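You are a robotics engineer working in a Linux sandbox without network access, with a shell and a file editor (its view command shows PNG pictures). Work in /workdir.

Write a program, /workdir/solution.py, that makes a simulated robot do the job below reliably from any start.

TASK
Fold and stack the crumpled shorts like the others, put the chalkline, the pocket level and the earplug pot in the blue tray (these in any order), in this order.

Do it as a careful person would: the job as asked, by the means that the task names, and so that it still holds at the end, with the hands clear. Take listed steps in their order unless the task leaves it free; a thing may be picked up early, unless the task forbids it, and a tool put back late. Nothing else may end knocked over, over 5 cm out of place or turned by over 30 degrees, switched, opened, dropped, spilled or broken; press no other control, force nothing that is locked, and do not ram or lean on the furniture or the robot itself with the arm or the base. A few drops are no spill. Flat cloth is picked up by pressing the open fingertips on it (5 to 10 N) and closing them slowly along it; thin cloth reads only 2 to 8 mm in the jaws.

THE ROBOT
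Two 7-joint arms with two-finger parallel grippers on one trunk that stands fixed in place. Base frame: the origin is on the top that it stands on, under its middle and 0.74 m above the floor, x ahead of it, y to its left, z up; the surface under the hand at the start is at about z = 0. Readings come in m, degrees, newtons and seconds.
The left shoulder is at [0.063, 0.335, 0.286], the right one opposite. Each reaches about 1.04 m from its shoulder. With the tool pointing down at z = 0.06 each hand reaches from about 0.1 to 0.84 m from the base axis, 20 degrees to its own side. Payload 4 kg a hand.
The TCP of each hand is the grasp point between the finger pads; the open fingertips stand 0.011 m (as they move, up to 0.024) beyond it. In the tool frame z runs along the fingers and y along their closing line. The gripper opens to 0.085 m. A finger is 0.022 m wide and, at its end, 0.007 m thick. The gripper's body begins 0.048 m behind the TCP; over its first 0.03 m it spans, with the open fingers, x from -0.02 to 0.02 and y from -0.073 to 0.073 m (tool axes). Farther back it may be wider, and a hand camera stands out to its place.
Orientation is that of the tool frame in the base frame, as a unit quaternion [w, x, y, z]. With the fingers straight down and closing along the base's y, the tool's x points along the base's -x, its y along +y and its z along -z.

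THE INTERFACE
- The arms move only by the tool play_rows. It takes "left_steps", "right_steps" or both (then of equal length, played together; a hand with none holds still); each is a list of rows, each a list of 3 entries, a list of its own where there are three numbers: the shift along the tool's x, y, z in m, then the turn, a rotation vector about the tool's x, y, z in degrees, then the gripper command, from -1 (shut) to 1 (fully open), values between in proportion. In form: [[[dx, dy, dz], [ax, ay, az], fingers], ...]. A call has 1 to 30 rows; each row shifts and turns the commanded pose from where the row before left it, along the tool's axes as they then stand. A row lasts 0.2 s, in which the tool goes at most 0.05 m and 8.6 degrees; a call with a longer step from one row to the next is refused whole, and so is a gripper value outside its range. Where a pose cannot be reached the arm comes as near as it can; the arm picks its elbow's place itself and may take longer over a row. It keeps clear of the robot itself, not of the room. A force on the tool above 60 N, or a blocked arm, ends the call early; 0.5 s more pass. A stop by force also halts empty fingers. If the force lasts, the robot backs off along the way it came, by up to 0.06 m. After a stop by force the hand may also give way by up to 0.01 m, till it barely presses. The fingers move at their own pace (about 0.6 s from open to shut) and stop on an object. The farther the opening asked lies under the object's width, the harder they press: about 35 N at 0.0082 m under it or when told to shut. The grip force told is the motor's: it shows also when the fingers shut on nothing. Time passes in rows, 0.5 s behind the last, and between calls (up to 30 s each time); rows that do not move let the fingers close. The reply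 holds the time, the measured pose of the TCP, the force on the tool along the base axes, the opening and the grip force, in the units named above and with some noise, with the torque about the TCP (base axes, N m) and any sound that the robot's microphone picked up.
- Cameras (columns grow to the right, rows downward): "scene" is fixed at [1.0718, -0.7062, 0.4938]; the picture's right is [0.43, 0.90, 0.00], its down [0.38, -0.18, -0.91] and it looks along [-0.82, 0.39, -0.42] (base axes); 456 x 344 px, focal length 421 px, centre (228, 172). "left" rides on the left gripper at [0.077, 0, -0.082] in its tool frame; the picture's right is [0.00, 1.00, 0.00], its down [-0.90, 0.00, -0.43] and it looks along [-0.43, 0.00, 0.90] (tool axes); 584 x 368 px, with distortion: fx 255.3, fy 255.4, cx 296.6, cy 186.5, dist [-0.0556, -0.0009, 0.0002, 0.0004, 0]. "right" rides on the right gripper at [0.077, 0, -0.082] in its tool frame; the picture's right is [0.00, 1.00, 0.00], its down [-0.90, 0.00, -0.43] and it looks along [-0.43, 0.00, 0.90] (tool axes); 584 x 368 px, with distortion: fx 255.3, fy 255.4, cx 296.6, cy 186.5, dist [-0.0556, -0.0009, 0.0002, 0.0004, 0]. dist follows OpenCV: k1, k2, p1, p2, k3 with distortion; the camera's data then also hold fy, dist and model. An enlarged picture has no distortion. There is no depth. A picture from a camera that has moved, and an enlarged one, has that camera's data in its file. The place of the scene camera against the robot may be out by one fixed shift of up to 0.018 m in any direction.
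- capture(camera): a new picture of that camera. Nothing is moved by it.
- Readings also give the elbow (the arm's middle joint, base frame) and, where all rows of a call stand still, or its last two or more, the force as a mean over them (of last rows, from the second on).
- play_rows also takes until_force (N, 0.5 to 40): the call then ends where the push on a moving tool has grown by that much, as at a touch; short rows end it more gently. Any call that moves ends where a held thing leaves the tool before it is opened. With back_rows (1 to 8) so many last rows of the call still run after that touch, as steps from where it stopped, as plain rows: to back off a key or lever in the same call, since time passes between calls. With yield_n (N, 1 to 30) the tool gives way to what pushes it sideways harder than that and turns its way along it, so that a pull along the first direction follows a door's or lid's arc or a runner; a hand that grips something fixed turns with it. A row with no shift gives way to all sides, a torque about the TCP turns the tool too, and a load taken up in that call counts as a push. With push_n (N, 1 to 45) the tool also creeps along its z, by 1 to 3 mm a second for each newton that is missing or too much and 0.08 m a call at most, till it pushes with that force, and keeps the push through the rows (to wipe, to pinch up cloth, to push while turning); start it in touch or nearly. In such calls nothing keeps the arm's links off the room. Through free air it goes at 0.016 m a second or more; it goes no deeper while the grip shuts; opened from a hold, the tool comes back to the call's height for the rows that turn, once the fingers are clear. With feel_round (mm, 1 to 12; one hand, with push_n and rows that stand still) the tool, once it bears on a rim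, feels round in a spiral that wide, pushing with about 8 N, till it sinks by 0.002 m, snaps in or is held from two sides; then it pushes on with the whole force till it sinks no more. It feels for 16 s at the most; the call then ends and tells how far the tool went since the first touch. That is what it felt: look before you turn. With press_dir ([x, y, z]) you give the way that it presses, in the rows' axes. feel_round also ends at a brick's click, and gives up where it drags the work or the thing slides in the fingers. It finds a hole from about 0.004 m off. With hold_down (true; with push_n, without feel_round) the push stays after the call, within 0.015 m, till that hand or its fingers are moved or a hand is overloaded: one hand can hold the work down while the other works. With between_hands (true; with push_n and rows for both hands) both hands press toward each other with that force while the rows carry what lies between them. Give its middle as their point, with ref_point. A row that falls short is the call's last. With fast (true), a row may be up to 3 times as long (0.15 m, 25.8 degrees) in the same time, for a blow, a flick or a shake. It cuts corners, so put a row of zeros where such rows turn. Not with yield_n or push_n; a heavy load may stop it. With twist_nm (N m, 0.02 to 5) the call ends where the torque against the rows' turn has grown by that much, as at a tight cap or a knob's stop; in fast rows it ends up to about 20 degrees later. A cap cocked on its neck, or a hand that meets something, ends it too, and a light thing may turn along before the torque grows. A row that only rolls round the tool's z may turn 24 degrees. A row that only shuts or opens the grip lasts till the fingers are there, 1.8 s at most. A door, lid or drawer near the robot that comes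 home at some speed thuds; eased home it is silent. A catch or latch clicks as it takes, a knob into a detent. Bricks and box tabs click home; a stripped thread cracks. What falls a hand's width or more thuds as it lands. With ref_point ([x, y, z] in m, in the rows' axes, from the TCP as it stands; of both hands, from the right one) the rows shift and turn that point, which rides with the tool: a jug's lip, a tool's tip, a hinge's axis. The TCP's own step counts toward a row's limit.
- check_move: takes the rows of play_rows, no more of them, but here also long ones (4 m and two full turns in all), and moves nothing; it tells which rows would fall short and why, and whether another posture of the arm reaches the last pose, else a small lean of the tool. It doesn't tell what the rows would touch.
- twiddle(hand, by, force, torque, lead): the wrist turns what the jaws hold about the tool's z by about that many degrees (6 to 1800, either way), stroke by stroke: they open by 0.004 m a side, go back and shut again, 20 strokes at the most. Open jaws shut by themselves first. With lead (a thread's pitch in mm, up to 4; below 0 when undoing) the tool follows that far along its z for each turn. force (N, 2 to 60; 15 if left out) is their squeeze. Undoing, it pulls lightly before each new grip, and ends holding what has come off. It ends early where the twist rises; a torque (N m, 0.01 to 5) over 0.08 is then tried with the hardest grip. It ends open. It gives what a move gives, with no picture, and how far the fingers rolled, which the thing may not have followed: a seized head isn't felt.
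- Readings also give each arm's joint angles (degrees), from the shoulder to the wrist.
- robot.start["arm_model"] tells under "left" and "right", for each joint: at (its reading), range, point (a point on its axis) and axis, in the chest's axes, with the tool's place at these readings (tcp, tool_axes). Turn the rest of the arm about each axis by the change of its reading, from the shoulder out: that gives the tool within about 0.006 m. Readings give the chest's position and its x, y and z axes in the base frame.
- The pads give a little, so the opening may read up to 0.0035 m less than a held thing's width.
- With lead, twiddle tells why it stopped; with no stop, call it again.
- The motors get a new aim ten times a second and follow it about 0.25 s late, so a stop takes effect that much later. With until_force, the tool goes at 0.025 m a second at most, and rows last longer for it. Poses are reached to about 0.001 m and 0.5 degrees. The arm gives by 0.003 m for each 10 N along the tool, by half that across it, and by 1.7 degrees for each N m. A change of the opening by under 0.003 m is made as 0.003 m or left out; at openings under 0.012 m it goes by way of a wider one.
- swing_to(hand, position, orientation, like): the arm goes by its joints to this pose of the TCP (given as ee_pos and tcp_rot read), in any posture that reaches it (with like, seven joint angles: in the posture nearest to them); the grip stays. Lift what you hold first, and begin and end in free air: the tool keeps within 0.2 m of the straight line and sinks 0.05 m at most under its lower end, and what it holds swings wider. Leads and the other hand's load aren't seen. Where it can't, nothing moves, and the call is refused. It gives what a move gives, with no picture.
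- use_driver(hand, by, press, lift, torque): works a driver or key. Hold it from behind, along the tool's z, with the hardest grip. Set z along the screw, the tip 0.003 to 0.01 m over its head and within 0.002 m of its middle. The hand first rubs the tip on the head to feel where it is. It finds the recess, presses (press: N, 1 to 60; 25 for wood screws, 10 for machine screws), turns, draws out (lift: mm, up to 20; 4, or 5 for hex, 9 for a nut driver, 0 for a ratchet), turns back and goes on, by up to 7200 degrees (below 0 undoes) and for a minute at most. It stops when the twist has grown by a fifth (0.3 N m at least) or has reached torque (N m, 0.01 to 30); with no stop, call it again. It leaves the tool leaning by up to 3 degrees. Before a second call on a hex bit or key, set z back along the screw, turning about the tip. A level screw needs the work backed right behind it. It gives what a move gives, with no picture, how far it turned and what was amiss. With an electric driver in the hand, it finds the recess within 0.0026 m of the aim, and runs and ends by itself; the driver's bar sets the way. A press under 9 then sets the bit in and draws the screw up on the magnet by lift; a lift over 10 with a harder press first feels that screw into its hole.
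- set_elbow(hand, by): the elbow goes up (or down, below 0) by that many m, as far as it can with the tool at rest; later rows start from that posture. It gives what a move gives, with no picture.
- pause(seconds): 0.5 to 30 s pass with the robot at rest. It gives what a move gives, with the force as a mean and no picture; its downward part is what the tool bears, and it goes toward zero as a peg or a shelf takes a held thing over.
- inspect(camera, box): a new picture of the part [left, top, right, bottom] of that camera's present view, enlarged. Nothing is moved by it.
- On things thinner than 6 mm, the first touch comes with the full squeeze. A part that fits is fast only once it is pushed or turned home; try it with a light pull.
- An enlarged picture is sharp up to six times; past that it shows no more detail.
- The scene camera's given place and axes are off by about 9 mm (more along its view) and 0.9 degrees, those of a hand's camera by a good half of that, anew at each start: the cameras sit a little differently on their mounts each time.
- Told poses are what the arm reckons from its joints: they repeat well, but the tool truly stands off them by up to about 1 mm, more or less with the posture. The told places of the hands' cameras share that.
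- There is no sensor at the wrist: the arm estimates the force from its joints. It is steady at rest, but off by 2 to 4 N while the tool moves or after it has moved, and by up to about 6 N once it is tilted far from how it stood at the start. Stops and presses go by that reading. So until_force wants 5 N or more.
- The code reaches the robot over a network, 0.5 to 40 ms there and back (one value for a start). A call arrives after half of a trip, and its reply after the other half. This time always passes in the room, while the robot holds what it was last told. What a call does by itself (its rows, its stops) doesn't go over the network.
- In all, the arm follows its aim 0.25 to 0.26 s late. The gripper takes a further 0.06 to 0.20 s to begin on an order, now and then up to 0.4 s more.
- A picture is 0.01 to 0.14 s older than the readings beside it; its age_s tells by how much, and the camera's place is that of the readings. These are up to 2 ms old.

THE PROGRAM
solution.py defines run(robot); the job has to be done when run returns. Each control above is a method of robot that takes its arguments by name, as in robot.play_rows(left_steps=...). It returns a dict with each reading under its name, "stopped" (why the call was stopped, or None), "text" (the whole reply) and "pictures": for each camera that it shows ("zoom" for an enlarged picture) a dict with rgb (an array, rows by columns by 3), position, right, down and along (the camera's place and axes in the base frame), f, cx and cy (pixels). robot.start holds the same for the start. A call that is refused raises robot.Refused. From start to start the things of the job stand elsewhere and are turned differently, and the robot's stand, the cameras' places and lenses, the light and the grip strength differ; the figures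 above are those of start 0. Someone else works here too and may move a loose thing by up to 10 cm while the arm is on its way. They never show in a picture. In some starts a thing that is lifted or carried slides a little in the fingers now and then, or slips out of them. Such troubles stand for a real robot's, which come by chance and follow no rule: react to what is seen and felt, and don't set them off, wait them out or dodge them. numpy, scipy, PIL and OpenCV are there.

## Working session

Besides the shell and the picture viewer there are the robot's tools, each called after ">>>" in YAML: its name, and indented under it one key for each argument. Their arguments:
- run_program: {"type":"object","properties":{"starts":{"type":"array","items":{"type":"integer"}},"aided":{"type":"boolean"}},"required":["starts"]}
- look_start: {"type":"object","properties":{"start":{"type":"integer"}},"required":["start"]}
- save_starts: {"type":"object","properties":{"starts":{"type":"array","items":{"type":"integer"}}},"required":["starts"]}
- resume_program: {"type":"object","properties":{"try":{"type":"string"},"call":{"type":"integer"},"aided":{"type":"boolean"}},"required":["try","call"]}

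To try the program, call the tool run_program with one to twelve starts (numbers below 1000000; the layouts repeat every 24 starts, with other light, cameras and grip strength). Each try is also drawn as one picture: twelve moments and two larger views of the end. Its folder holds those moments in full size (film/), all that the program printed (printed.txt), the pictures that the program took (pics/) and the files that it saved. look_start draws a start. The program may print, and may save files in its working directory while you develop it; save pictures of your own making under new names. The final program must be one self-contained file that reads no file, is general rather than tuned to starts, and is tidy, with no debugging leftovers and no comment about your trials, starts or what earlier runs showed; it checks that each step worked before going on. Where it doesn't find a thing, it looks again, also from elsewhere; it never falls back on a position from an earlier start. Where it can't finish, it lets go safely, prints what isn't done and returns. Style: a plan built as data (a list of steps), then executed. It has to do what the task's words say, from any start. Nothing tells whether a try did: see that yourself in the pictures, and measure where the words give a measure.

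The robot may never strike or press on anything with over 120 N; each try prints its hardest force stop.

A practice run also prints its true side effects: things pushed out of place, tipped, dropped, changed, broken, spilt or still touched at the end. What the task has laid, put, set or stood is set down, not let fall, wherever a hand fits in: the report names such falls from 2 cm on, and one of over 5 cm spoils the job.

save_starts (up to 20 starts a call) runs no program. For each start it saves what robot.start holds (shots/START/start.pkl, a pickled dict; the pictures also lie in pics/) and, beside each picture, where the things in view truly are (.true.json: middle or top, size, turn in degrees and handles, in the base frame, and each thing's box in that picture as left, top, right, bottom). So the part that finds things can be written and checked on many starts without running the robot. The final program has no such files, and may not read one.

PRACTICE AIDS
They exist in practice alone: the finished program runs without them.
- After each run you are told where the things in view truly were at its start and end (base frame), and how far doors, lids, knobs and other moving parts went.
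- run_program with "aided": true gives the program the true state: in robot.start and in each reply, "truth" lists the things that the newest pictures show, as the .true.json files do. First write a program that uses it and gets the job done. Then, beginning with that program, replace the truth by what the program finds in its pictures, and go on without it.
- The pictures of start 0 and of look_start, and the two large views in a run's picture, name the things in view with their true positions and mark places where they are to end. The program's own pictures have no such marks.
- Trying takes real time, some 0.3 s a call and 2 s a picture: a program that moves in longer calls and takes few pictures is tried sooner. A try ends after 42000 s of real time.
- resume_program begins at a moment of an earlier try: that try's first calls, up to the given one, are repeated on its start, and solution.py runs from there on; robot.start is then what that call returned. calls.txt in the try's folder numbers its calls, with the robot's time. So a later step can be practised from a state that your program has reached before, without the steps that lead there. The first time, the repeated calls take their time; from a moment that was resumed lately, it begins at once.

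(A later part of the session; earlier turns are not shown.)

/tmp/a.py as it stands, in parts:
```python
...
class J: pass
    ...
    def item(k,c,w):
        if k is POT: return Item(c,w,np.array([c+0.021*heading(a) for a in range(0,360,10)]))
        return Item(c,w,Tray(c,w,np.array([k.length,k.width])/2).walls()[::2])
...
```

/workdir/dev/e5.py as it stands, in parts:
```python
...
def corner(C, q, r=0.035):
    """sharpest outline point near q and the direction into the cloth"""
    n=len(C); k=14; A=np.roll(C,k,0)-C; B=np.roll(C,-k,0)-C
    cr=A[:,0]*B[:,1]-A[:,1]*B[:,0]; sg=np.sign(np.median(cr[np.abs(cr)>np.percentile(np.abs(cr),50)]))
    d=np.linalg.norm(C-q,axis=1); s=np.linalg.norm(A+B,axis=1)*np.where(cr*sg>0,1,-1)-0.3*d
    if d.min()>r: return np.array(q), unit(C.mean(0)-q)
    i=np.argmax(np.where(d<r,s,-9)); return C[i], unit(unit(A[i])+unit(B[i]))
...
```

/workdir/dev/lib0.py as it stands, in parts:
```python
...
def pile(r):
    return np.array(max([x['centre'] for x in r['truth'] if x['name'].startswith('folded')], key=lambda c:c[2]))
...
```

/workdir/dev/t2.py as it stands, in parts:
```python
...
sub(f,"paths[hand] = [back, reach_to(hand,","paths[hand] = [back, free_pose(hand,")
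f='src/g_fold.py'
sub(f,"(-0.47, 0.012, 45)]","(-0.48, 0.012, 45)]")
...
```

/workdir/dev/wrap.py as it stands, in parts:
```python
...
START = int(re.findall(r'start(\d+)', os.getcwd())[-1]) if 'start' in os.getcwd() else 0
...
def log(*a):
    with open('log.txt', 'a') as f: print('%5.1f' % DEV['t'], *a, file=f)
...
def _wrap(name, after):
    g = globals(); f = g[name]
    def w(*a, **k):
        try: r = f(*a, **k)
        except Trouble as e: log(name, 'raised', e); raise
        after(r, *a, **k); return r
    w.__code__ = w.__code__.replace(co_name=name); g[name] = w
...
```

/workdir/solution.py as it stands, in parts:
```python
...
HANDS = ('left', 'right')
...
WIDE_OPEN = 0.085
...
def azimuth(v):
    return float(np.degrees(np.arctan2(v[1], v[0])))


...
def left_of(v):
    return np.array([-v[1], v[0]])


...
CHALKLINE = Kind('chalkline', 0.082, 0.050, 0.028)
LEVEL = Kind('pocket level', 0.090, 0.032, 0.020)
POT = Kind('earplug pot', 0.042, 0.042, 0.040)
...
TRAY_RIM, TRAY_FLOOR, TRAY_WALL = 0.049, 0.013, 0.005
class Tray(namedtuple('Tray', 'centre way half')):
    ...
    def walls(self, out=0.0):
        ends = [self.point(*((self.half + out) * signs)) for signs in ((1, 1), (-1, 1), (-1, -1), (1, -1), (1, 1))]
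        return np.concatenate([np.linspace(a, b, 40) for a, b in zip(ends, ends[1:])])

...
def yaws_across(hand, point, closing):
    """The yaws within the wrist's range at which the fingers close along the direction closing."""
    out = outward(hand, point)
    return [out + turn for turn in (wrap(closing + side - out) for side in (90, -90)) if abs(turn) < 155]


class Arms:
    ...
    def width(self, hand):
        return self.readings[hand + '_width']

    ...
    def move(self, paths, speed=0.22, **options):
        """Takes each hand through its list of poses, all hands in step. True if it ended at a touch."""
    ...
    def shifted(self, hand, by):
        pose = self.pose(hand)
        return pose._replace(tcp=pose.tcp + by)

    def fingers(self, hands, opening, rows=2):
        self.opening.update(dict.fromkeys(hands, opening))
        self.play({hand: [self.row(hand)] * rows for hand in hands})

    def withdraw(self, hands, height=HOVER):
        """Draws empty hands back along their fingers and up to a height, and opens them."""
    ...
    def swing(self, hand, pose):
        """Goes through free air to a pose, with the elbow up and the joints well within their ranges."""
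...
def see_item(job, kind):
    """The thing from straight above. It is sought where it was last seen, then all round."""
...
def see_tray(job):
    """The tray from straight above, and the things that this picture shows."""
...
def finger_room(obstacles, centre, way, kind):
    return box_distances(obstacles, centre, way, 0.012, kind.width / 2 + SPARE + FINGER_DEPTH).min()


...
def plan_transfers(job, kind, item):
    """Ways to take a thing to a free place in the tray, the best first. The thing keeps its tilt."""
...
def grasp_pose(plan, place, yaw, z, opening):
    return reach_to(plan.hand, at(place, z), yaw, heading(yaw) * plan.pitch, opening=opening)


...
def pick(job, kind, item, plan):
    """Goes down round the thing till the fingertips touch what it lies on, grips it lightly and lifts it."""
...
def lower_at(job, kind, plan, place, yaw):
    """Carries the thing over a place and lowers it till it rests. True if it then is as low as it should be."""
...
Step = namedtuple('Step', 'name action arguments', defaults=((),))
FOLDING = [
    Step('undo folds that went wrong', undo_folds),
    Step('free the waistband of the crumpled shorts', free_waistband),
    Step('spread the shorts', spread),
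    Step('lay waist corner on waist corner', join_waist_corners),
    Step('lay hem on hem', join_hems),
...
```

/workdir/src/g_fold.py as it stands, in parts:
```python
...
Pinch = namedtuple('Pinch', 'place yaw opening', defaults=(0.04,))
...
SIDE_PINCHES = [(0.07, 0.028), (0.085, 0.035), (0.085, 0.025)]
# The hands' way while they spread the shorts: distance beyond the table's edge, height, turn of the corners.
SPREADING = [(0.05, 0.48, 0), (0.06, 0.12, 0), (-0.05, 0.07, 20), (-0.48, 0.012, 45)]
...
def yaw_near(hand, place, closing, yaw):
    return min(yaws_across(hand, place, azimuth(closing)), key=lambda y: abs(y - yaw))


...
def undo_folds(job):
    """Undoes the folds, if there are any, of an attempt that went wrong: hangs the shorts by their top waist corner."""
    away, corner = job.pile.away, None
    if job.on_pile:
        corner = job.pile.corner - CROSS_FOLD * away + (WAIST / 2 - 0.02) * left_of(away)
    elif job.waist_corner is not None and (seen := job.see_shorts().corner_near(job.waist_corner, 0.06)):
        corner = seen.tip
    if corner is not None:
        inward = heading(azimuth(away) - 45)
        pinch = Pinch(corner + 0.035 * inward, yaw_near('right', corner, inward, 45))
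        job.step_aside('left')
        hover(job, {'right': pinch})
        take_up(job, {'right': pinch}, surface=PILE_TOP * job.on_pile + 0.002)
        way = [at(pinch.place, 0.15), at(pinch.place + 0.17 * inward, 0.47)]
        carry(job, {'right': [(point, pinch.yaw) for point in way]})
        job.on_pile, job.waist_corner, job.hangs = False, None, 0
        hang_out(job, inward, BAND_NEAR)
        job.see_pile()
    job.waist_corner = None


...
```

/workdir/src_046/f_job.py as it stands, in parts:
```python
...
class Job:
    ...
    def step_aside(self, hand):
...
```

```bash
cd /workdir && cat src/f_job.py src/e_arms.py; head -30 src/a_geometry.py
```

```text
# ---------------------------------------------------------------- the job's state, and looking

# Views that calibrate a hand's camera: distance from the middle of its side of the table, yaw, slant.
SURVEY = [(0.45, 70, 5), (0.60, 0, 20), (0.45, -70, 5), (0.36, 0, -18), (0.66, 0, 8)]
SIDE_MIDDLE = {'left': np.array([0.5, 0.17, 0.0]), 'right': np.array([0.5, -0.52, 0.0])}
ASIDE = {'left': ([0.42, 0.52, 0.30], 0), 'right': ([0.42, -0.58, 0.30], 0)}


class Job:
    """What has been seen so far, and the looking that keeps it up to date."""

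    def __init__(self, robot):
        self.arms = Arms(robot)
        self.pile = self.tray = self.edge = None
        self.shorts_at = None           # the middle of the shorts
        self.lane = None                # y of the line along which they are spread
        self.held_last = None           # where the corner by which they last hung was let go
        self.waist = None               # the ends of the waistband, once it lies free
        self.waist_corner = None        # the waist's outer corner once they are folded lengthwise
        self.hangs = 0
        self.on_pile = False
        self.items = {}

    def step_aside(self, hand):
        arms, pose = self.arms, reach_to(hand, *ASIDE[hand])
        if dist(arms.pose(hand).tcp, pose.tcp) > 0.03:
            try:
                arms.swing(hand, pose)
            except arms.robot.Refused:          # from close by the trunk, the hand first has to come out ahead
                tip = arms.tip(hand)
                arms.move({hand: arms.route(hand, [([0.42, tip[1], max(tip[2], 0.3)], arms.yaw[hand])])})
                arms.swing(hand, pose)

    def shapes(self, picture, z, centre, reach):
        """The pieces of cloth round a place, apart from the pile, the largest first."""
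        view = Map(picture, z, np.asarray(centre) - reach, np.asarray(centre) + reach)
        cloth = view.cloth() & ~view.inside(self.pile.outline, 0.008)
        return [Shape(view, patch) for patch in view.patches(cloth, 0.002)]

    def see_shorts(self, height=0.6, back=0.02):
        """The shorts from above; where they are not wholly in view, it looks again from elsewhere."""
        self.step_aside('left')
        place = self.shorts_at
        for _ in range(3):
            beyond_reach = max(dist(place, SHOULDER['right'][:2]) + height - back - 1.2, 0)
            over = place - [back, 0] - beyond_reach * heading(outward('right', place))
            tilt = 12 - np.degrees(np.arctan2(back + beyond_reach, height))
            picture = self.arms.look('right', over, height, tilts=(tilt, tilt - 10, tilt + 10))
            shapes = [s for s in self.shapes(picture, 0.006, place, 0.5) if s.area > 0.02]
            if shapes:
                self.shorts_at = shapes[0].middle
                if len(shapes[0].cut) < 30:
                    return shapes[0]
                place = mix(self.shorts_at, shapes[0].cut.mean(0), 0.2)
            height = min(height + 0.1, 0.64)
        raise Unfolded('the shorts are not wholly in view')

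    def close_up(self, hand, picture, points, z):
        """A finer map of the part of the hand's present view, which the picture shows, that holds the points."""
        zoom = self.arms.enlarged(hand, picture, np.c_[points, np.full(len(points), z)])
        return Map(zoom, z, points.min(0), points.max(0), 0.001)

    def see_seams(self, shorts):
        """A finer map of the shorts, while the camera still stands over them."""
        return self.close_up('right', shorts.view.picture, shorts.outline, shorts.view.z)

    def see_corner(self, hand, corner):
        """The corner once more, from where the hand hovers over it; None if it is not there."""
        shapes = self.shapes(self.arms.picture(hand), 0.005, corner.tip, 0.14)
        found = (shape.outermost(corner, 0.022) or shape.corner_near(corner.tip, 0.025) for shape in shapes)
        return next(filter(None, found), None)

    def see_pile(self):
        """The pile from above. Where other cloth touches it, the rest of its outline tells that it has stayed."""
        middle = self.pile.outline.mean(0)
        for shift, height in ((0.0, 0.45), (-0.05, 0.55)):
            picture = self.arms.look('left', middle + [shift, -0.03], height)
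            piles = find_piles(picture)
            if piles:
                self.pile = min(piles, key=lambda p: dist(p.corner, self.pile.corner))
                return picture
            view = Map(picture, PILE_EDGE, middle - 0.3, middle + 0.3)
            inner, outer = (view.sample(view.cloth(), mix(middle, self.pile.outline, size)) for size in (0.95, 1.05))
            if np.mean(inner - outer > 0.5) > 0.7:
                return picture
        raise Trouble('the pile is not seen')


def find_piles(picture):
    view = Map(picture, PILE_EDGE, [0.1, -0.6], [0.9, 0.8])
    piles = [as_pile(Shape(view, patch)) for patch in view.patches(view.cloth(), 0.04)]
    return [pile for pile in piles if pile]


def find_things(picture):
    view = Map(picture, 0.026, [0.03, -0.5], [0.6, 0.6])
    found = {kind: kind.find(view) for kind in KINDS}
    return {kind: item for kind, item in found.items() if item}


def survey(job):
    """Calibrates both cameras and finds the pile, the shorts, the table's edge and room to spread the shorts."""
    arms, pictures = job.arms, {hand: [] for hand in HANDS}
    for hand in HANDS:
        for distance, yaw, slant in SURVEY:
            tilt = Rot.from_euler('y', -slant, degrees=True).as_matrix()
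            axes = tilt @ tool_axes(yaw, heading(yaw) * CAMERA_TILT)
            arms.swing(hand, Pose(SIDE_MIDDLE[hand] + distance * tilt[:, 2] - axes @ CAMERA, axes, yaw))
            pictures[hand].append(arms.picture(hand))
        arms.mount[hand] = fit_mount(pictures[hand])
        for picture in pictures[hand]:
            picture.eye, picture.axes = picture.placed(arms.mount[hand])
        job.step_aside(hand)
    piles = [pile for picture in pictures['left'][::-1] + pictures['right'][::-1] for pile in find_piles(picture)]
    if not piles:
        raise Trouble('no pile of folded shorts is seen')
    job.pile = piles[0]
    job.edge = table_edge(Map(job.see_pile(), 0.0, job.pile.corner - 0.2, job.pile.corner + 0.25))
    shapes = [s for picture in pictures['right'] for s in job.shapes(picture, 0.03, SIDE_MIDDLE['right'][:2], 0.5)]
    if not shapes:
        raise Trouble('no crumpled shorts are seen')
    job.shorts_at = max(shapes, key=lambda s: s.area).middle
    job.items = find_things(arms.look('left', job.pile.corner - [0.38, -0.05], 0.5))
    job.lane = job.pile.corner[1] - WAIST / 2 - FLARE - 0.052
    for x, y in (item.outline.T for item in job.items.values()):
        job.lane = min(job.lane, float(np.min(y - np.interp(x - job.edge + 0.49, *HALF_WIDTHS) - 0.015)))


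# ---------------------------------------------------------------- the arms

Pose = namedtuple('Pose', 'tcp axes yaw')           # yaw: the direction in which the camera stands out
UPPER_ARM, FOREARM, WRIST = 0.421, 0.314, 0.31


def tool_axes(yaw, lean=(0, 0)):
    """The tool's axes with the fingers down, then leaned so that they point toward +x and +y by these angles."""
    tilt = Rot.from_rotvec([lean[1], -lean[0], 0], degrees=True)
    return (tilt * Rot.from_euler('z', yaw, degrees=True)).as_matrix() @ np.diag([1.0, -1.0, -1.0])


def fingertip(opening):
    """How far the fingertips stand beyond the TCP."""
    return float(np.interp(opening, [0.025, 0.04, 0.06, 0.085], [0.024, 0.0228, 0.019, 0.011]))


def outward(hand, point):
    return azimuth(np.asarray(point[:2]) - SHOULDER[hand][:2])


def reaches(hand, pose):
    wrist = pose.tcp - WRIST * pose.axes[:, 2] - SHOULDER[hand]
    span = np.linalg.norm(wrist)
    if not 0.285 < span < 0.712:
        return False
    along = (UPPER_ARM ** 2 - FOREARM ** 2 + span ** 2) / (2 * span)
    up = unit([0, 0, 1] - wrist * wrist[2] / span ** 2)
    elbow = along * wrist / span + np.sqrt(UPPER_ARM ** 2 - along ** 2) * up
    return unit(wrist - elbow) @ pose.axes[:, 2] > np.cos(np.radians(104))


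def pose_at(tip, yaw, lean=(0, 0), opening=0.0, back=0.0):
    """The pose with the fingertips at tip, or so far back from it along the fingers."""
    axes = tool_axes(yaw, lean)
    return Pose(np.asarray(tip, float) - (fingertip(opening) + back) * axes[:, 2], axes, yaw)


def reach_to(hand, tip, yaw, lean=(0, 0), way=None, opening=0.0, back=0.0):
    """Like pose_at, but leaned further (along way, else outward) only as far as it must be."""
    way = heading(outward(hand, tip)) if way is None else way
    for more in sorted(range(-60, 100), key=abs):
        pose = pose_at(tip, yaw, lean + way * more, opening, back)
        if reaches(hand, pose):
            return pose
    raise Trouble(f'the {hand} hand cannot reach {np.round(tip, 2)}')


def free_pose(hand, tip, yaw):
    """Like reach_to, but an arm that crosses close in front of the trunk keeps its wrist out ahead."""
    crossing = np.clip(-10 * np.sign(SHOULDER[hand][1]) * tip[1], 0, 1)
    return reach_to(hand, tip, yaw, np.array([crossing * np.interp(tip[0], [0.1, 0.28], [-32, 0]), 0]))


def lowest_at(pose, opening, height):
    """The pose raised or lowered till the lowest edge of the fingers, so far open, is at a height."""
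    lowest = pose.tcp[2] - np.abs(pose.axes[2]) @ [0.011, opening / 2 + 0.007, fingertip(opening)]
    return pose._replace(tcp=pose.tcp + [0, 0, height - lowest])


def yaws_across(hand, point, closing):
    """The yaws within the wrist's range at which the fingers close along the direction closing."""
    out = outward(hand, point)
    return [out + turn for turn in (wrap(closing + side - out) for side in (90, -90)) if abs(turn) < 155]


class Arms:
    def __init__(self, robot):
        self.robot, self.readings = robot, robot.start
        self.opening = dict.fromkeys(HANDS, WIDE_OPEN)
        self.yaw = dict.fromkeys(HANDS, 0.0)
        self.mount = {hand: np.zeros(6) for hand in HANDS}

    def call(self, control, **arguments):
        reply = getattr(self.robot, control)(**arguments)
        if 'left_ee_pos' in reply:
            self.readings = reply
        return reply

    def pose(self, hand):
        w, x, y, z = self.readings[hand + '_tcp_rot']
        return Pose(np.array(self.readings[hand + '_ee_pos'], float), Rot.from_quat([x, y, z, w]).as_matrix(),
                    self.yaw[hand])

    def tip(self, hand):
        pose = self.pose(hand)
        return pose.tcp + fingertip(self.width(hand)) * pose.axes[:, 2]

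    def width(self, hand):
        return self.readings[hand + '_width']

    def grip(self, hand):
        return self.readings[hand + '_grip_force']

    def row(self, hand, shift=(0.0, 0.0, 0.0), turn=(0.0, 0.0, 0.0)):
        return [list(map(float, shift)), list(map(float, turn)), 2 * float(self.opening[hand]) / WIDE_OPEN - 1]

    def play(self, rows, **options):
        """Plays the rows of each hand. True if they ended at a touch that was asked for."""
        for first in range(0, len(next(iter(rows.values()))), 30):
            steps = {hand + '_steps': rows[hand][first:first + 30] for hand in rows}
            stopped = self.call('play_rows', **steps, **options)['stopped']
            if stopped and 'until_force' in options and 'force' in stopped:
                return True
            if stopped:
                raise Trouble(stopped)
        return False

    def move(self, paths, speed=0.22, **options):
        """Takes each hand through its list of poses, all hands in step. True if it ended at a touch."""
        paths = {hand: [self.pose(hand), *poses] for hand, poses in paths.items()}
        places = {hand: np.array([p.tcp for p in poses]) for hand, poses in paths.items()}
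        turns = {hand: Rot.from_matrix([p.axes for p in poses]) for hand, poses in paths.items()}
        needs = [np.linalg.norm(np.diff(p, axis=0), axis=1) / (0.2 * speed) for p in places.values()]
        needs += [np.degrees((r[:-1].inv() * r[1:]).magnitude()) / 8.2 for r in turns.values()]
        knots = np.r_[0, np.cumsum(np.max(needs, 0) + 1e-4)]
        times = np.linspace(0, knots[-1], int(np.ceil(knots[-1])) + 1)
        rows = {}
        for hand in paths:
            place = np.stack([np.interp(times, knots, c) for c in places[hand].T], 1)
            turn = Slerp(knots, turns[hand])(times)
            back = turn[:-1].inv()
            steps = zip(back.apply(np.diff(place, axis=0)), (back * turn[1:]).as_rotvec(degrees=True))
            rows[hand] = [self.row(hand, *step) for step in steps]
            self.yaw[hand] = paths[hand][-1].yaw
        touched = self.play(rows, **options)
        for hand in paths:
            if not touched and dist(self.pose(hand).tcp, places[hand][-1]) > 0.025:
                raise Trouble(f'the {hand} arm fell short')
        return touched

    def route(self, hand, stops):
        """Poses that take the fingertips from where they are through the stops, each a (point, yaw)."""
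        stops = [(self.tip(hand), self.yaw[hand]), *stops]
        return [free_pose(hand, mix(a, b, share), float(mix(yaw_a, yaw_b, share)))
                for (a, yaw_a), (b, yaw_b) in zip(stops, stops[1:]) for share in (0.25, 0.5, 0.75, 1)]

    def shifted(self, hand, by):
        pose = self.pose(hand)
        return pose._replace(tcp=pose.tcp + by)

    def fingers(self, hands, opening, rows=2):
        self.opening.update(dict.fromkeys(hands, opening))
        self.play({hand: [self.row(hand)] * rows for hand in hands})

    def withdraw(self, hands, height=HOVER):
        """Draws empty hands back along their fingers and up to a height, and opens them."""
        paths = {}
        for hand in hands:
            back = self.shifted(hand, [0, 0, 0.03] - 0.04 * self.pose(hand).axes[:, 2])
            tip = back.tcp + 0.024 * back.axes[:, 2]
            paths[hand] = [back, free_pose(hand, at(tip, max(height, tip[2])), back.yaw)]
        self.move(paths)
        self.fingers(hands, WIDE_OPEN)

    def swing(self, hand, pose):
        """Goes through free air to a pose, with the elbow up and the joints well within their ranges."""
        side = 1 if hand == 'right' else -1
        out = outward(hand, pose.tcp - WRIST * pose.axes[:, 2])
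        x, y, z, w = Rot.from_matrix(pose.axes).as_quat().tolist()
        like = [side * out, 30, 0, 80, 0, 70, side * float(np.clip(wrap(pose.yaw - out), -170, 170))]
        reply = self.call('swing_to', hand=hand, position=pose.tcp.tolist(), orientation=[w, x, y, z], like=like)
        self.yaw[hand] = pose.yaw
        if reply['stopped']:
            raise Trouble(reply['stopped'])

    def picture(self, hand):
        return Picture(self.call('capture', camera=hand)['pictures'][hand], self.mount[hand])

    def enlarged(self, hand, picture, points):
        """The part of the hand's present view, which the picture shows, that holds the points."""
        pixels, size = np.stack(picture.pixels(points), 1), picture.rgb.shape[1::-1]
        box = np.r_[np.maximum(pixels.min(0) - 6, 0), np.minimum(pixels.max(0) + 6, size)].astype(int).tolist()
        return Picture(self.call('inspect', camera=hand, box=box)['pictures']['zoom'], self.mount[hand])

    def look(self, hand, place, height, yaws=(0, 40, -40, 80, -80, 130, -130), tilts=(10, 0, 22)):
        """A picture from above a place; tilt is the angle by which the camera looks back toward its hand."""
        for yaw in yaws:
            for tilt in tilts:
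                axes = tool_axes(yaw, heading(yaw) * (CAMERA_TILT - tilt))
                pose = Pose(at(place, height) - axes @ CAMERA, axes, yaw)
                if reaches(hand, pose) and abs(wrap(yaw - outward(hand, place))) < 150:
                    try:
                        self.swing(hand, pose)
                    except self.robot.Refused:
                        continue
                    return self.picture(hand)
        raise Trouble(f'the {hand} camera cannot get over {np.round(place, 2)}')
"""Folds the crumpled shorts onto the pile, then puts three small things in the blue tray.

Lengths are in m and angles in degrees, in the base frame: x ahead, y to the left, z up from the table.
"""
from collections import namedtuple
from contextlib import suppress
from itertools import product

import cv2
import numpy as np
from scipy import ndimage as ndi
from scipy.spatial.transform import Rotation as Rot, Slerp

HANDS = ('left', 'right')
SHOULDER = {'left': np.array([0.063, 0.335, 0.286]), 'right': np.array([0.063, -0.335, 0.286])}
CAMERA = np.array([0.077, 0.0, -0.082])     # a hand's camera, in the tool's axes
CAMERA_TILT = 25.5
WIDE_OPEN = 0.085
HOVER = 0.2                                 # height of the fingertips for a last look, and for swings

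# The shorts, laid flat.
WAIST = 0.37
BAND = 0.04                                 # from the waist's edge to the waistband's seam
LENGTH = 0.46
HEM = 0.255                                 # width of a leg
FLARE = 0.10                                # how much farther out a hem's corner lies than the waist's
SIDE = float(np.hypot(LENGTH, FLARE))
HALF_WIDTHS = [0.04, 0.11, 0.21, 0.31], [0.185, 0.225, 0.26, 0.29]     # at these distances from the waist's edge
CROSS_FOLD = 0.268                          # from the waist's edge
```

```bash
cd /workdir && python3 - <<'EOF'
import re
p='src/g_fold.py'; s=open(p).read()
s=s.replace("""# The hands' way while they spread""","""# Ways to take up the top waist corner of folded shorts, used in turn: opening, depth from the corner.
TOP_PINCHES = [(0.04, 0.035), (0.05, 0.055), (0.07, 0.045)]
# The hands' way while they spread""")
s=s.replace("""        pinch = Pinch(corner + 0.035 * inward, yaw_near('right', corner, inward, 45))
""","""        opening, depth = TOP_PINCHES[job.top_pinches % len(TOP_PINCHES)]
        job.top_pinches += 1
        pinch = Pinch(corner + depth * inward, yaw_near('right', corner, inward, 45), opening)
""")
s=s.replace("""        job.on_pile, job.waist_corner, job.hangs = False, None, 0
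""","""        job.on_pile, job.waist_corner, job.hangs, job.top_pinches = False, None, 0, 0
""")
open(p,'w').write(s)
p='src/f_job.py'; s=open(p).read()
s=s.replace("""        self.hangs = 0
""","""        self.hangs = self.top_pinches = 0
""")
open(p,'w').write(s)
EOF
cat > dev/c11.py <<'EOF'
def configure():
    global PLAN
    PLAN = [s for s in PLAN if s not in FOLDING]
    _wrap('in_the_way', lambda r, job, kind, item: log('in the way of', kind.name, r and r.name))
    def beside(job, kind, other, gap):
        """puts the thing close beside another"""
        see_tray(job); target = see_item(job, other); item = see_item(job, kind); tray = job.tray
        plan = plan_transfers(job, kind, item)[0]
        rest = np.concatenate([tray.walls(TRAY_WALL), job.pile.outline] + [o.outline for k, o in job.items.items() if k is not kind and k is not other])
        spots = [target.centre + s * left_of(target.way) * (other.width / 2 + gap + kind.width / 2) for s in (1, -1)]
        room = [finger_room(rest, s, left_of(target.way), kind) for s in spots]
        goal = spots[int(np.argmax(room))]
        log('rooms', room, goal)
        if max(room) < 0: return
        yaw = min(yaws_across(plan.hand, goal, azimuth(target.way)), key=lambda y: abs(y - plan.pick_yaw))
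        job.step_aside(HANDS[plan.hand == 'left'])
        job.arms.swing(plan.hand, grasp_pose(plan, item.centre, plan.pick_yaw, 0.13, WIDE_OPEN))
        pick(job, kind, item, plan)
        lower_at(job, kind, plan, goal, yaw)
        arms, hand = job.arms, plan.hand
        arms.fingers([hand], min(arms.width(hand) + 0.012, WIDE_OPEN)); arms.move({hand: [arms.shifted(hand, [0, 0, 0.09])]}, 0.12); arms.withdraw([hand])
        job.items[kind] = item._replace(centre=goal)
        log('wanted', goal, 'is at', see_item(job, kind).centre)
    F = {1: (POT, CHALKLINE, 0.006), 13: (POT, LEVEL, 0.006), 18: (POT, CHALKLINE, 0.009)}
    if START in F:
        PLAN.insert(1, Step('force', beside, F[START]))
EOF
dev/build.sh && cp solution.py final_050.py && awk 'length>120' solution.py | wc -l && python3 -m pyflakes solution.py 2>&1 | head; dev/build.sh dev/c11.py; nproc; ls -ld --time-style=full-iso runs/046* | awk '{print $7,$9}'
```

```text
1397 solution.py
0
python3.13: No module named pyflakes
1502 solution.py
2
12:09:22.439651598 runs/046_start107
10:50:33.055478743 runs/046_start108
10:49:59.595477520 runs/046_start109
10:54:12.147486750 runs/046_start110
13:34:24.635838079 runs/046_start111
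10:51:15.339480288 runs/046_start112
10:59:40.931498767 runs/046_start113
10:45:49.095468364 runs/046_start114
11:00:40.727500953 runs/046_start115
10:58:27.511496084 runs/046_start116
10:56:41.143492196 runs/046_start117
10:54:06.007486526 runs/046_start118
```

>>> run_program:
  starts: [1,13,18]

```text
start 1: the program ran to its end; ended at 295 s after 135 calls; force stops 0; side effects: none; picture: runs/049_start1/film.png
truly, at the start (base frame, m): green work shorts middle [0.576, -0.66, 0.033], its own corners (two of the hem, then the upper outer ends) [[0.624, -0.681, 0.001], [0.649, -0.566, 0.001], [0.548, -0.525, 0.003], [0.484, -0.663, 0.003]], the middle of its top edge [0.58, -0.58, 0.001], 18% lying open; chalkline middle [0.164, 0.099, 0.023], turned 167.0 degrees; blue tray top [0.269, 0.237, 0.013], turned 1.0 degrees; pocket level middle [0.277, 0.002, 0.019], turned 71.0 degrees; earplug pot middle [0.201, -0.002, 0.029], turned -107.0 degrees; folded green shorts middle [0.544, 0.194, 0.024], turned 91.0 degrees; folded green shorts middle [0.563, 0.208, 0.008], turned 89.0 degrees
truly, at the end (base frame, m): green work shorts middle [0.576, -0.66, 0.033], its own corners (two of the hem, then the upper outer ends) [[0.624, -0.681, 0.001], [0.649, -0.566, 0.001], [0.548, -0.525, 0.003], [0.484, -0.663, 0.003]], the middle of its top edge [0.58, -0.58, 0.001], 18% lying open; chalkline middle [0.304, 0.254, 0.027], turned -177.0 degrees; blue tray top [0.269, 0.236, 0.013], turned 1.0 degrees; pocket level middle [0.237, 0.201, 0.023], turned 1.0 degrees; earplug pot middle [0.225, 0.267, 0.033], turned -20.0 degrees; blue tray middle [0.269, 0.236, 0.029], turned 1.0 degrees

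start 13: the program ran to its end; ended at 547 s after 243 calls; force stops 0; side effects: none; picture: runs/049_start13/film.png
truly, at the start (base frame, m): green work shorts middle [0.559, -0.54, 0.033], its own corners (two of the hem, then the upper outer ends) [[0.612, -0.546, 0.001], [0.599, -0.428, 0.001], [0.49, -0.422, 0.003], [0.473, -0.572, 0.003]], the middle of its top edge [0.538, -0.464, 0.001], 18% lying open; chalkline middle [0.305, 0.106, 0.023], turned 63.0 degrees; blue tray top [0.28, 0.345, 0.013], turned 0.0 degrees; pocket level middle [0.162, 0.129, 0.018], turned -153.0 degrees; earplug pot middle [0.331, 0.233, 0.029], turned 4.0 degrees; pocket job board middle [0.28, 0.26, 0.005], turned 0.0 degrees; blue tray middle [0.28, 0.345, 0.029], turned 0.0 degrees; folded green shorts middle [0.544, 0.294, 0.024], turned 91.0 degrees; folded green shorts middle [0.563, 0.308, 0.008], turned 89.0 degrees
truly, at the end (base frame, m): green work shorts middle [0.559, -0.54, 0.033], its own corners (two of the hem, then the upper outer ends) [[0.612, -0.546, 0.001], [0.599, -0.428, 0.001], [0.49, -0.422, 0.003], [0.473, -0.572, 0.003]], the middle of its top edge [0.538, -0.464, 0.001], 18% lying open; chalkline middle [0.233, 0.326, 0.027], turned 95.0 degrees; blue tray top [0.281, 0.345, 0.013], turned 0.0 degrees; pocket level middle [0.278, 0.367, 0.023], turned -90.0 degrees; earplug pot middle [0.306, 0.304, 0.033], turned 32.0 degrees; blue tray middle [0.281, 0.345, 0.029], turned 0.0 degrees; folded green shorts middle [0.544, 0.294, 0.024], turned 91.0 degrees; folded green shorts middle [0.563, 0.308, 0.008], turned 89.0 degrees; pocket job board middle [0.281, 0.26, 0.005], turned 0.0 degrees

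start 18: the program ran to its end; ended at 241 s after 107 calls; force stops 0; side effects: none; picture: runs/049_start18/film.png
truly, at the start (base frame, m): green work shorts middle [0.516, -0.754, 0.033], its own corners (two of the hem, then the upper outer ends) [[0.563, -0.778, 0.001], [0.593, -0.663, 0.001], [0.493, -0.618, 0.003], [0.423, -0.753, 0.003]], the middle of its top edge [0.523, -0.675, 0.001], 18% lying open; chalkline middle [0.212, -0.005, 0.023], turned 2.0 degrees; blue tray top [0.265, 0.127, 0.013], turned -4.0 degrees; pocket level middle [0.192, -0.108, 0.019], turned 70.0 degrees; earplug pot middle [0.321, -0.047, 0.029], turned -4.0 degrees; folded green shorts middle [0.544, 0.093, 0.024], turned 91.0 degrees; folded green shorts middle [0.563, 0.108, 0.008], turned 89.0 degrees; pocket job board middle [0.259, 0.042, 0.005], turned -4.0 degrees; blue tray middle [0.265, 0.127, 0.029], turned -4.0 degrees
truly, at the end (base frame, m): green work shorts middle [0.516, -0.754, 0.033], its own corners (two of the hem, then the upper outer ends) [[0.563, -0.778, 0.001], [0.593, -0.663, 0.001], [0.493, -0.618, 0.003], [0.423, -0.753, 0.003]], the middle of its top edge [0.523, -0.675, 0.001], 18% lying open; chalkline middle [0.225, 0.151, 0.027], turned 86.0 degrees; blue tray top [0.265, 0.127, 0.013], turned -4.0 degrees; pocket level middle [0.296, 0.094, 0.023], turned -4.0 degrees; earplug pot middle [0.305, 0.155, 0.033], turned -9.0 degrees
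```

```bash
cd /workdir; cp final_050.py solution.py; for s in 1 13 18; do echo "--- $s"; cut -c1-230 runs/049_start$s/log.txt; cat runs/049_start$s/printed.txt; done
```

```text
--- 1
  0.0 == look over the table #0
 80.5 pile [0.678 0.043] edge 0.730 lane -0.294 shorts [ 0.59 -0.66] {'chalkline': array([0.168, 0.098]), 'pocket level': array([0.278, 0.001]), 'earplug pot': array([ 0.196, -0.007])}
 80.5 == force #26
 86.8 rooms [np.float64(0.07115843735124172), np.float64(-0.002449357541741701)] [0.154 0.047]
110.2 picked earplug pot [ 0.201 -0.003] ('right', 0, 0.0) [0.21  0.257] 0 [('r', [0.201, -0.004, 0.122], 0, 0.0412, 19.9)]
117.2 lowered True [('r', [0.154, 0.048, 0.011], 77, 0.0412, 20.9)]
133.6 wanted [0.154 0.047] is at [0.14  0.046]
133.6 == put the chalkline in the blue tray #52
140.0 in the way of chalkline earplug pot
169.5 picked earplug pot [0.14  0.046] ('right', 0, 60.0) [0.224 0.266] 60 [('r', [0.14, 0.046, 0.121], 60, 0.0409, 19.6)]
176.1 lowered True [('r', [0.225, 0.266, 0.021], 60, 0.0409, 20.4)]
194.8 in the way of chalkline None
219.7 picked chalkline [0.166 0.098] ('right', 0, -13.853999837524427) [0.307 0.254] 2 [('r', [0.166, 0.099, 0.122], -14, 0.0505, 33.6)]
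226.3 lowered True [('r', [0.307, 0.255, 0.017], 2, 0.0505, 33.7)]
241.7 == put the pocket level in the blue tray #105
245.0 in the way of pocket level None
266.7 picked pocket level [ 0.278 -0.001] ('right', 0, 70.64204654995302) [0.236 0.201] 1 [('r', [0.278, -0.002, 0.123], 71, 0.0319, 33.3)]
273.6 lowered True [('r', [0.235, 0.201, 0.016], 1, 0.0319, 33.7)]
288.7 == put the earplug pot in the blue tray #130
289.5 == see that all three lie in the tray #132
290.4 == take the hands clear #134
295.0 end, real 763 s
--- 13
  0.0 == look over the table #0
 70.7 pile [0.678 0.143] edge 0.730 lane -0.194 shorts [ 0.551 -0.532] {'chalkline': array([0.304, 0.103]), 'pocket level': array([0.165, 0.129]), 'earplug pot': array([0.331, 0.234])}
 70.7 == force #26
 83.9 rooms [np.float64(0.04737637933787576), np.float64(0.07301689708301265)] [0.141 0.165]
107.7 picked earplug pot [0.329 0.232] ('right', 0, -89.99999999999997) [0.233 0.31 ] -60 [('r', [0.33, 0.233, 0.122], -90, 0.0411, 17.8)]
114.5 lowered True [('r', [0.141, 0.164, 0.003], -62, 0.0411, 18.0)]
135.7 wanted [0.141 0.165] is at [0.139 0.165]
135.7 == put the chalkline in the blue tray #52
147.0 in the way of chalkline None
168.6 picked chalkline [0.306 0.104] ('right', 0, 61.98957401406191) [0.238 0.326] 90 [('r', [0.306, 0.105, 0.122], 62, 0.0499, 19.4)]
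175.0 lowered True [('r', [0.237, 0.327, 0.016], 90, 0.0499, 19.2)]
188.9 == put the pocket level in the blue tray #77
196.3 in the way of pocket level earplug pot
236.3 picked earplug pot [0.138 0.164] ('right', 0, -60.000000000000014) [0.306 0.31 ] -60 [('r', [0.138, 0.164, 0.121], -60, 0.0416, 17.9)]
242.6 lowered True [('r', [0.305, 0.311, 0.024], -60, 0.0416, 18.6)]
266.3 in the way of pocket level None
290.4 picked pocket level [0.163 0.127] ('right', 10, 28.357090483945427) [0.278 0.366] 90 [('r', [0.164, 0.127, 0.123], 28, 0.0328, 23.8)]
295.6 lowered False [('r', [0.278, 0.367, 0.06], 90, 0.032, 23.6)]
303.9 lowered True [('r', [0.163, 0.128, 0.014], 28, 0.032, 23.1)]
323.6 in the way of pocket level None
347.2 picked pocket level [0.16  0.126] ('right', 10, 31.164289199994215) [0.283 0.37 ] 90 [('r', [0.161, 0.126, 0.123], 31, 0.0328, 24.2)]
353.4 lowered False [('r', [0.282, 0.371, 0.044], 90, 0.032, 22.9)]
361.6 lowered True [('r', [0.161, 0.125, 0.016], 31, 0.032, 22.8)]
381.4 in the way of pocket level None
405.1 picked pocket level [0.162 0.125] ('right', 10, 32.63842001610308) [0.278 0.362] 90 [('r', [0.161, 0.125, 0.124], 33, 0.0333, 25.0)]
410.6 lowered False [('r', [0.277, 0.363, 0.057], 90, 0.032, 22.1)]
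419.5 lowered True [('r', [0.161, 0.126, 0.015], 33, 0.032, 22.5)]
425.8 !! Trouble the pocket level does not stay in the tray
425.8 == put the pocket level in the blue tray #185
439.7 in the way of pocket level None
465.8 picked pocket level [0.16  0.124] ('right', 10, 35.12039016037505) [0.282 0.366] 90 [('r', [0.16, 0.124, 0.123], 35, 0.0328, 24.3)]
471.1 lowered False [('r', [0.281, 0.366, 0.061], 90, 0.0325, 22.7)]
479.1 lowered True [('r', [0.16, 0.123, 0.014], 35, 0.032, 22.5)]
498.6 in the way of pocket level None
522.2 picked pocket level [0.159 0.122] ('right', 10, 37.4502897319622) [0.279 0.366] 90 [('r', [0.159, 0.122, 0.123], 37, 0.0333, 25.1)]
529.2 lowered True [('r', [0.278, 0.367, 0.019], 90, 0.032, 22.9)]
542.5 == put the earplug pot in the blue tray #238
543.3 == see that all three lie in the tray #240
544.2 == take the hands clear #242
547.0 end, real 1523 s
--- 18
  0.0 == look over the table #0
 81.4 pile [ 0.68  -0.054] edge 0.732 lane -0.391 shorts [ 0.529 -0.765] {'chalkline': array([ 0.212, -0.003]), 'pocket level': array([ 0.195, -0.105]), 'earplug pot': array([ 0.323, -0.047])}
 81.4 == force #26
 87.4 rooms [np.float64(-0.010568732809507585), np.float64(-0.011279236969774712)] [ 0.214 -0.058]
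 87.4 == put the chalkline in the blue tray #32
 92.1 in the way of chalkline None
116.3 picked chalkline [ 0.212 -0.003] ('right', 0, 2.3254883328726237) [0.225 0.15 ] 86 [('r', [0.211, -0.004, 0.122], 2, 0.05, 38.9)]
123.3 lowered True [('r', [0.226, 0.15, 0.016], 86, 0.05, 38.5)]
138.7 == put the pocket level in the blue tray #57
152.0 in the way of pocket level None
175.4 picked pocket level [ 0.192 -0.107] ('left', 0, -109.86129793751596) [0.297 0.094] -184 [('l', [0.191, -0.106, 0.123], -110, 0.0321, 38.7)]
182.1 lowered True [('l', [0.296, 0.094, 0.016], -184, 0.0321, 38.5)]
197.7 == put the earplug pot in the blue tray #82
200.7 in the way of earplug pot None
216.5 picked earplug pot [ 0.322 -0.045] ('left', 0, -90.00000000000003) [0.305 0.157] -94 [('l', [0.322, -0.045, 0.122], -90, 0.0412, 17.8)]
222.8 lowered True [('l', [0.305, 0.157, 0.016], -94, 0.0412, 18.4)]
234.8 == see that all three lie in the tray #104
235.6 == take the hands clear #106
241.3 end, real 644 s
```

```bash
cd /workdir && ls runs/049_start13/p | tail -45 | tr '\n' ' '; ls runs/049_start13/film; grep -n "class Tray" -A45 src/*.py | cut -d- -f3- | head -90; grep -n "KINDS\|^CHALK\|^LEVEL\|^POT\|^TRAY" src/*.py | head -20
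```

```text
000_left_survey.pkl 001_left_survey.pkl 002_left_survey.pkl 003_left_survey.pkl 004_left_survey.pkl 005_right_survey.pkl 006_right_survey.pkl 007_right_survey.pkl 008_right_survey.pkl 009_right_survey.pkl 010_left_survey-see_pile.pkl 011_left_survey.pkl 012_left_see_tray.pkl 013_left_see_item.pkl 014_left_see_item.pkl 015_right_pick-pick.pkl 016_left_see_item.pkl 017_left_see_tray.pkl 018_left_see_item.pkl 019_right_pick-pick.pkl 020_left_see_tray.pkl 021_left_see_tray.pkl 022_left_see_item.pkl 023_left_see_tray.pkl 024_left_see_item.pkl 025_right_pick-pick.pkl 026_left_see_tray.pkl 027_left_see_tray.pkl 028_left_see_item.pkl 029_right_pick-pick.pkl 030_left_see_tray.pkl 031_left_see_item.pkl 032_right_pick-pick.pkl 033_left_see_tray.pkl 034_left_see_item.pkl 035_right_pick-pick.pkl 036_left_see_tray.pkl 037_left_see_item.pkl 038_right_pick-pick.pkl 039_left_see_tray.pkl 040_left_see_item.pkl 041_right_pick-pick.pkl 042_left_see_tray.pkl 043_left_see_tray.pkl 044_left_check_tray-see_tray.pkl 00_0s.png
01_38s.png
02_59s.png
03_89s.png
04_117s.png
05_158s.png
06_186s.png
07_239s.png
08_305s.png
09_381s.png
10_447s.png
11_547s.png
src/d_cloth.py:151:class Tray(namedtuple('Tray', 'centre way half')):
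    """The tray; half holds half its inner length and width."""

    @classmethod
    def find(cls, view):
        blue = ndi.binary_opening(view.seen & (view.blue > 0.42) & (view.red < -0.24))
        for patch in view.patches(ndi.binary_dilation(blue, iterations=12), 0.025):
            centre, sides, turn = cv2.minAreaRect((view.xy[blue & patch] * 1000).astype('f4'))
            half = np.array(sorted(sides, reverse=True)) / 2000 - TRAY_WALL
            if len(view.cut_off(blue & patch)) < 20:
                return cls(np.array(centre) / 1000, heading(turn + 90 * (sides[1] > sides[0])), half)
        return None

    def point(self, along, across):
        return self.centre + self.way * along + left_of(self.way) * across

    def walls(self, out=0.0):
        ends = [self.point(*((self.half + out) * signs)) for signs in ((1, 1), (-1, 1), (-1, -1), (1, -1), (1, 1))]
        return np.concatenate([np.linspace(a, b, 40) for a, b in zip(ends, ends[1:])])

    def holds(self, item):
        return bool(box_distances(item.outline, self.centre, self.way, *self.half).max() < TRAY_WALL + 0.002)
src/d_cloth.py:144:CHALKLINE = Kind('chalkline', 0.082, 0.050, 0.028)
src/d_cloth.py:145:LEVEL = Kind('pocket level', 0.090, 0.032, 0.020)
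src/d_cloth.py:146:POT = Kind('earplug pot', 0.042, 0.042, 0.040)
src/d_cloth.py:147:KINDS = (CHALKLINE, LEVEL, POT)
src/d_cloth.py:148:TRAY_RIM, TRAY_FLOOR, TRAY_WALL = 0.049, 0.013, 0.005
src/f_job.py:99:    found = {kind: kind.find(view) for kind in KINDS}
src/h_things.py:66:    return [kind for kind in KINDS if kind is not but and not (kind in job.items and job.tray.holds(job.items[kind]))]
src/h_things.py:210:    for kind in KINDS:
src/i_plan.py:18:    *[Step(f'put the {kind.name} in the blue tray', stow, (kind,)) for kind in KINDS],
```

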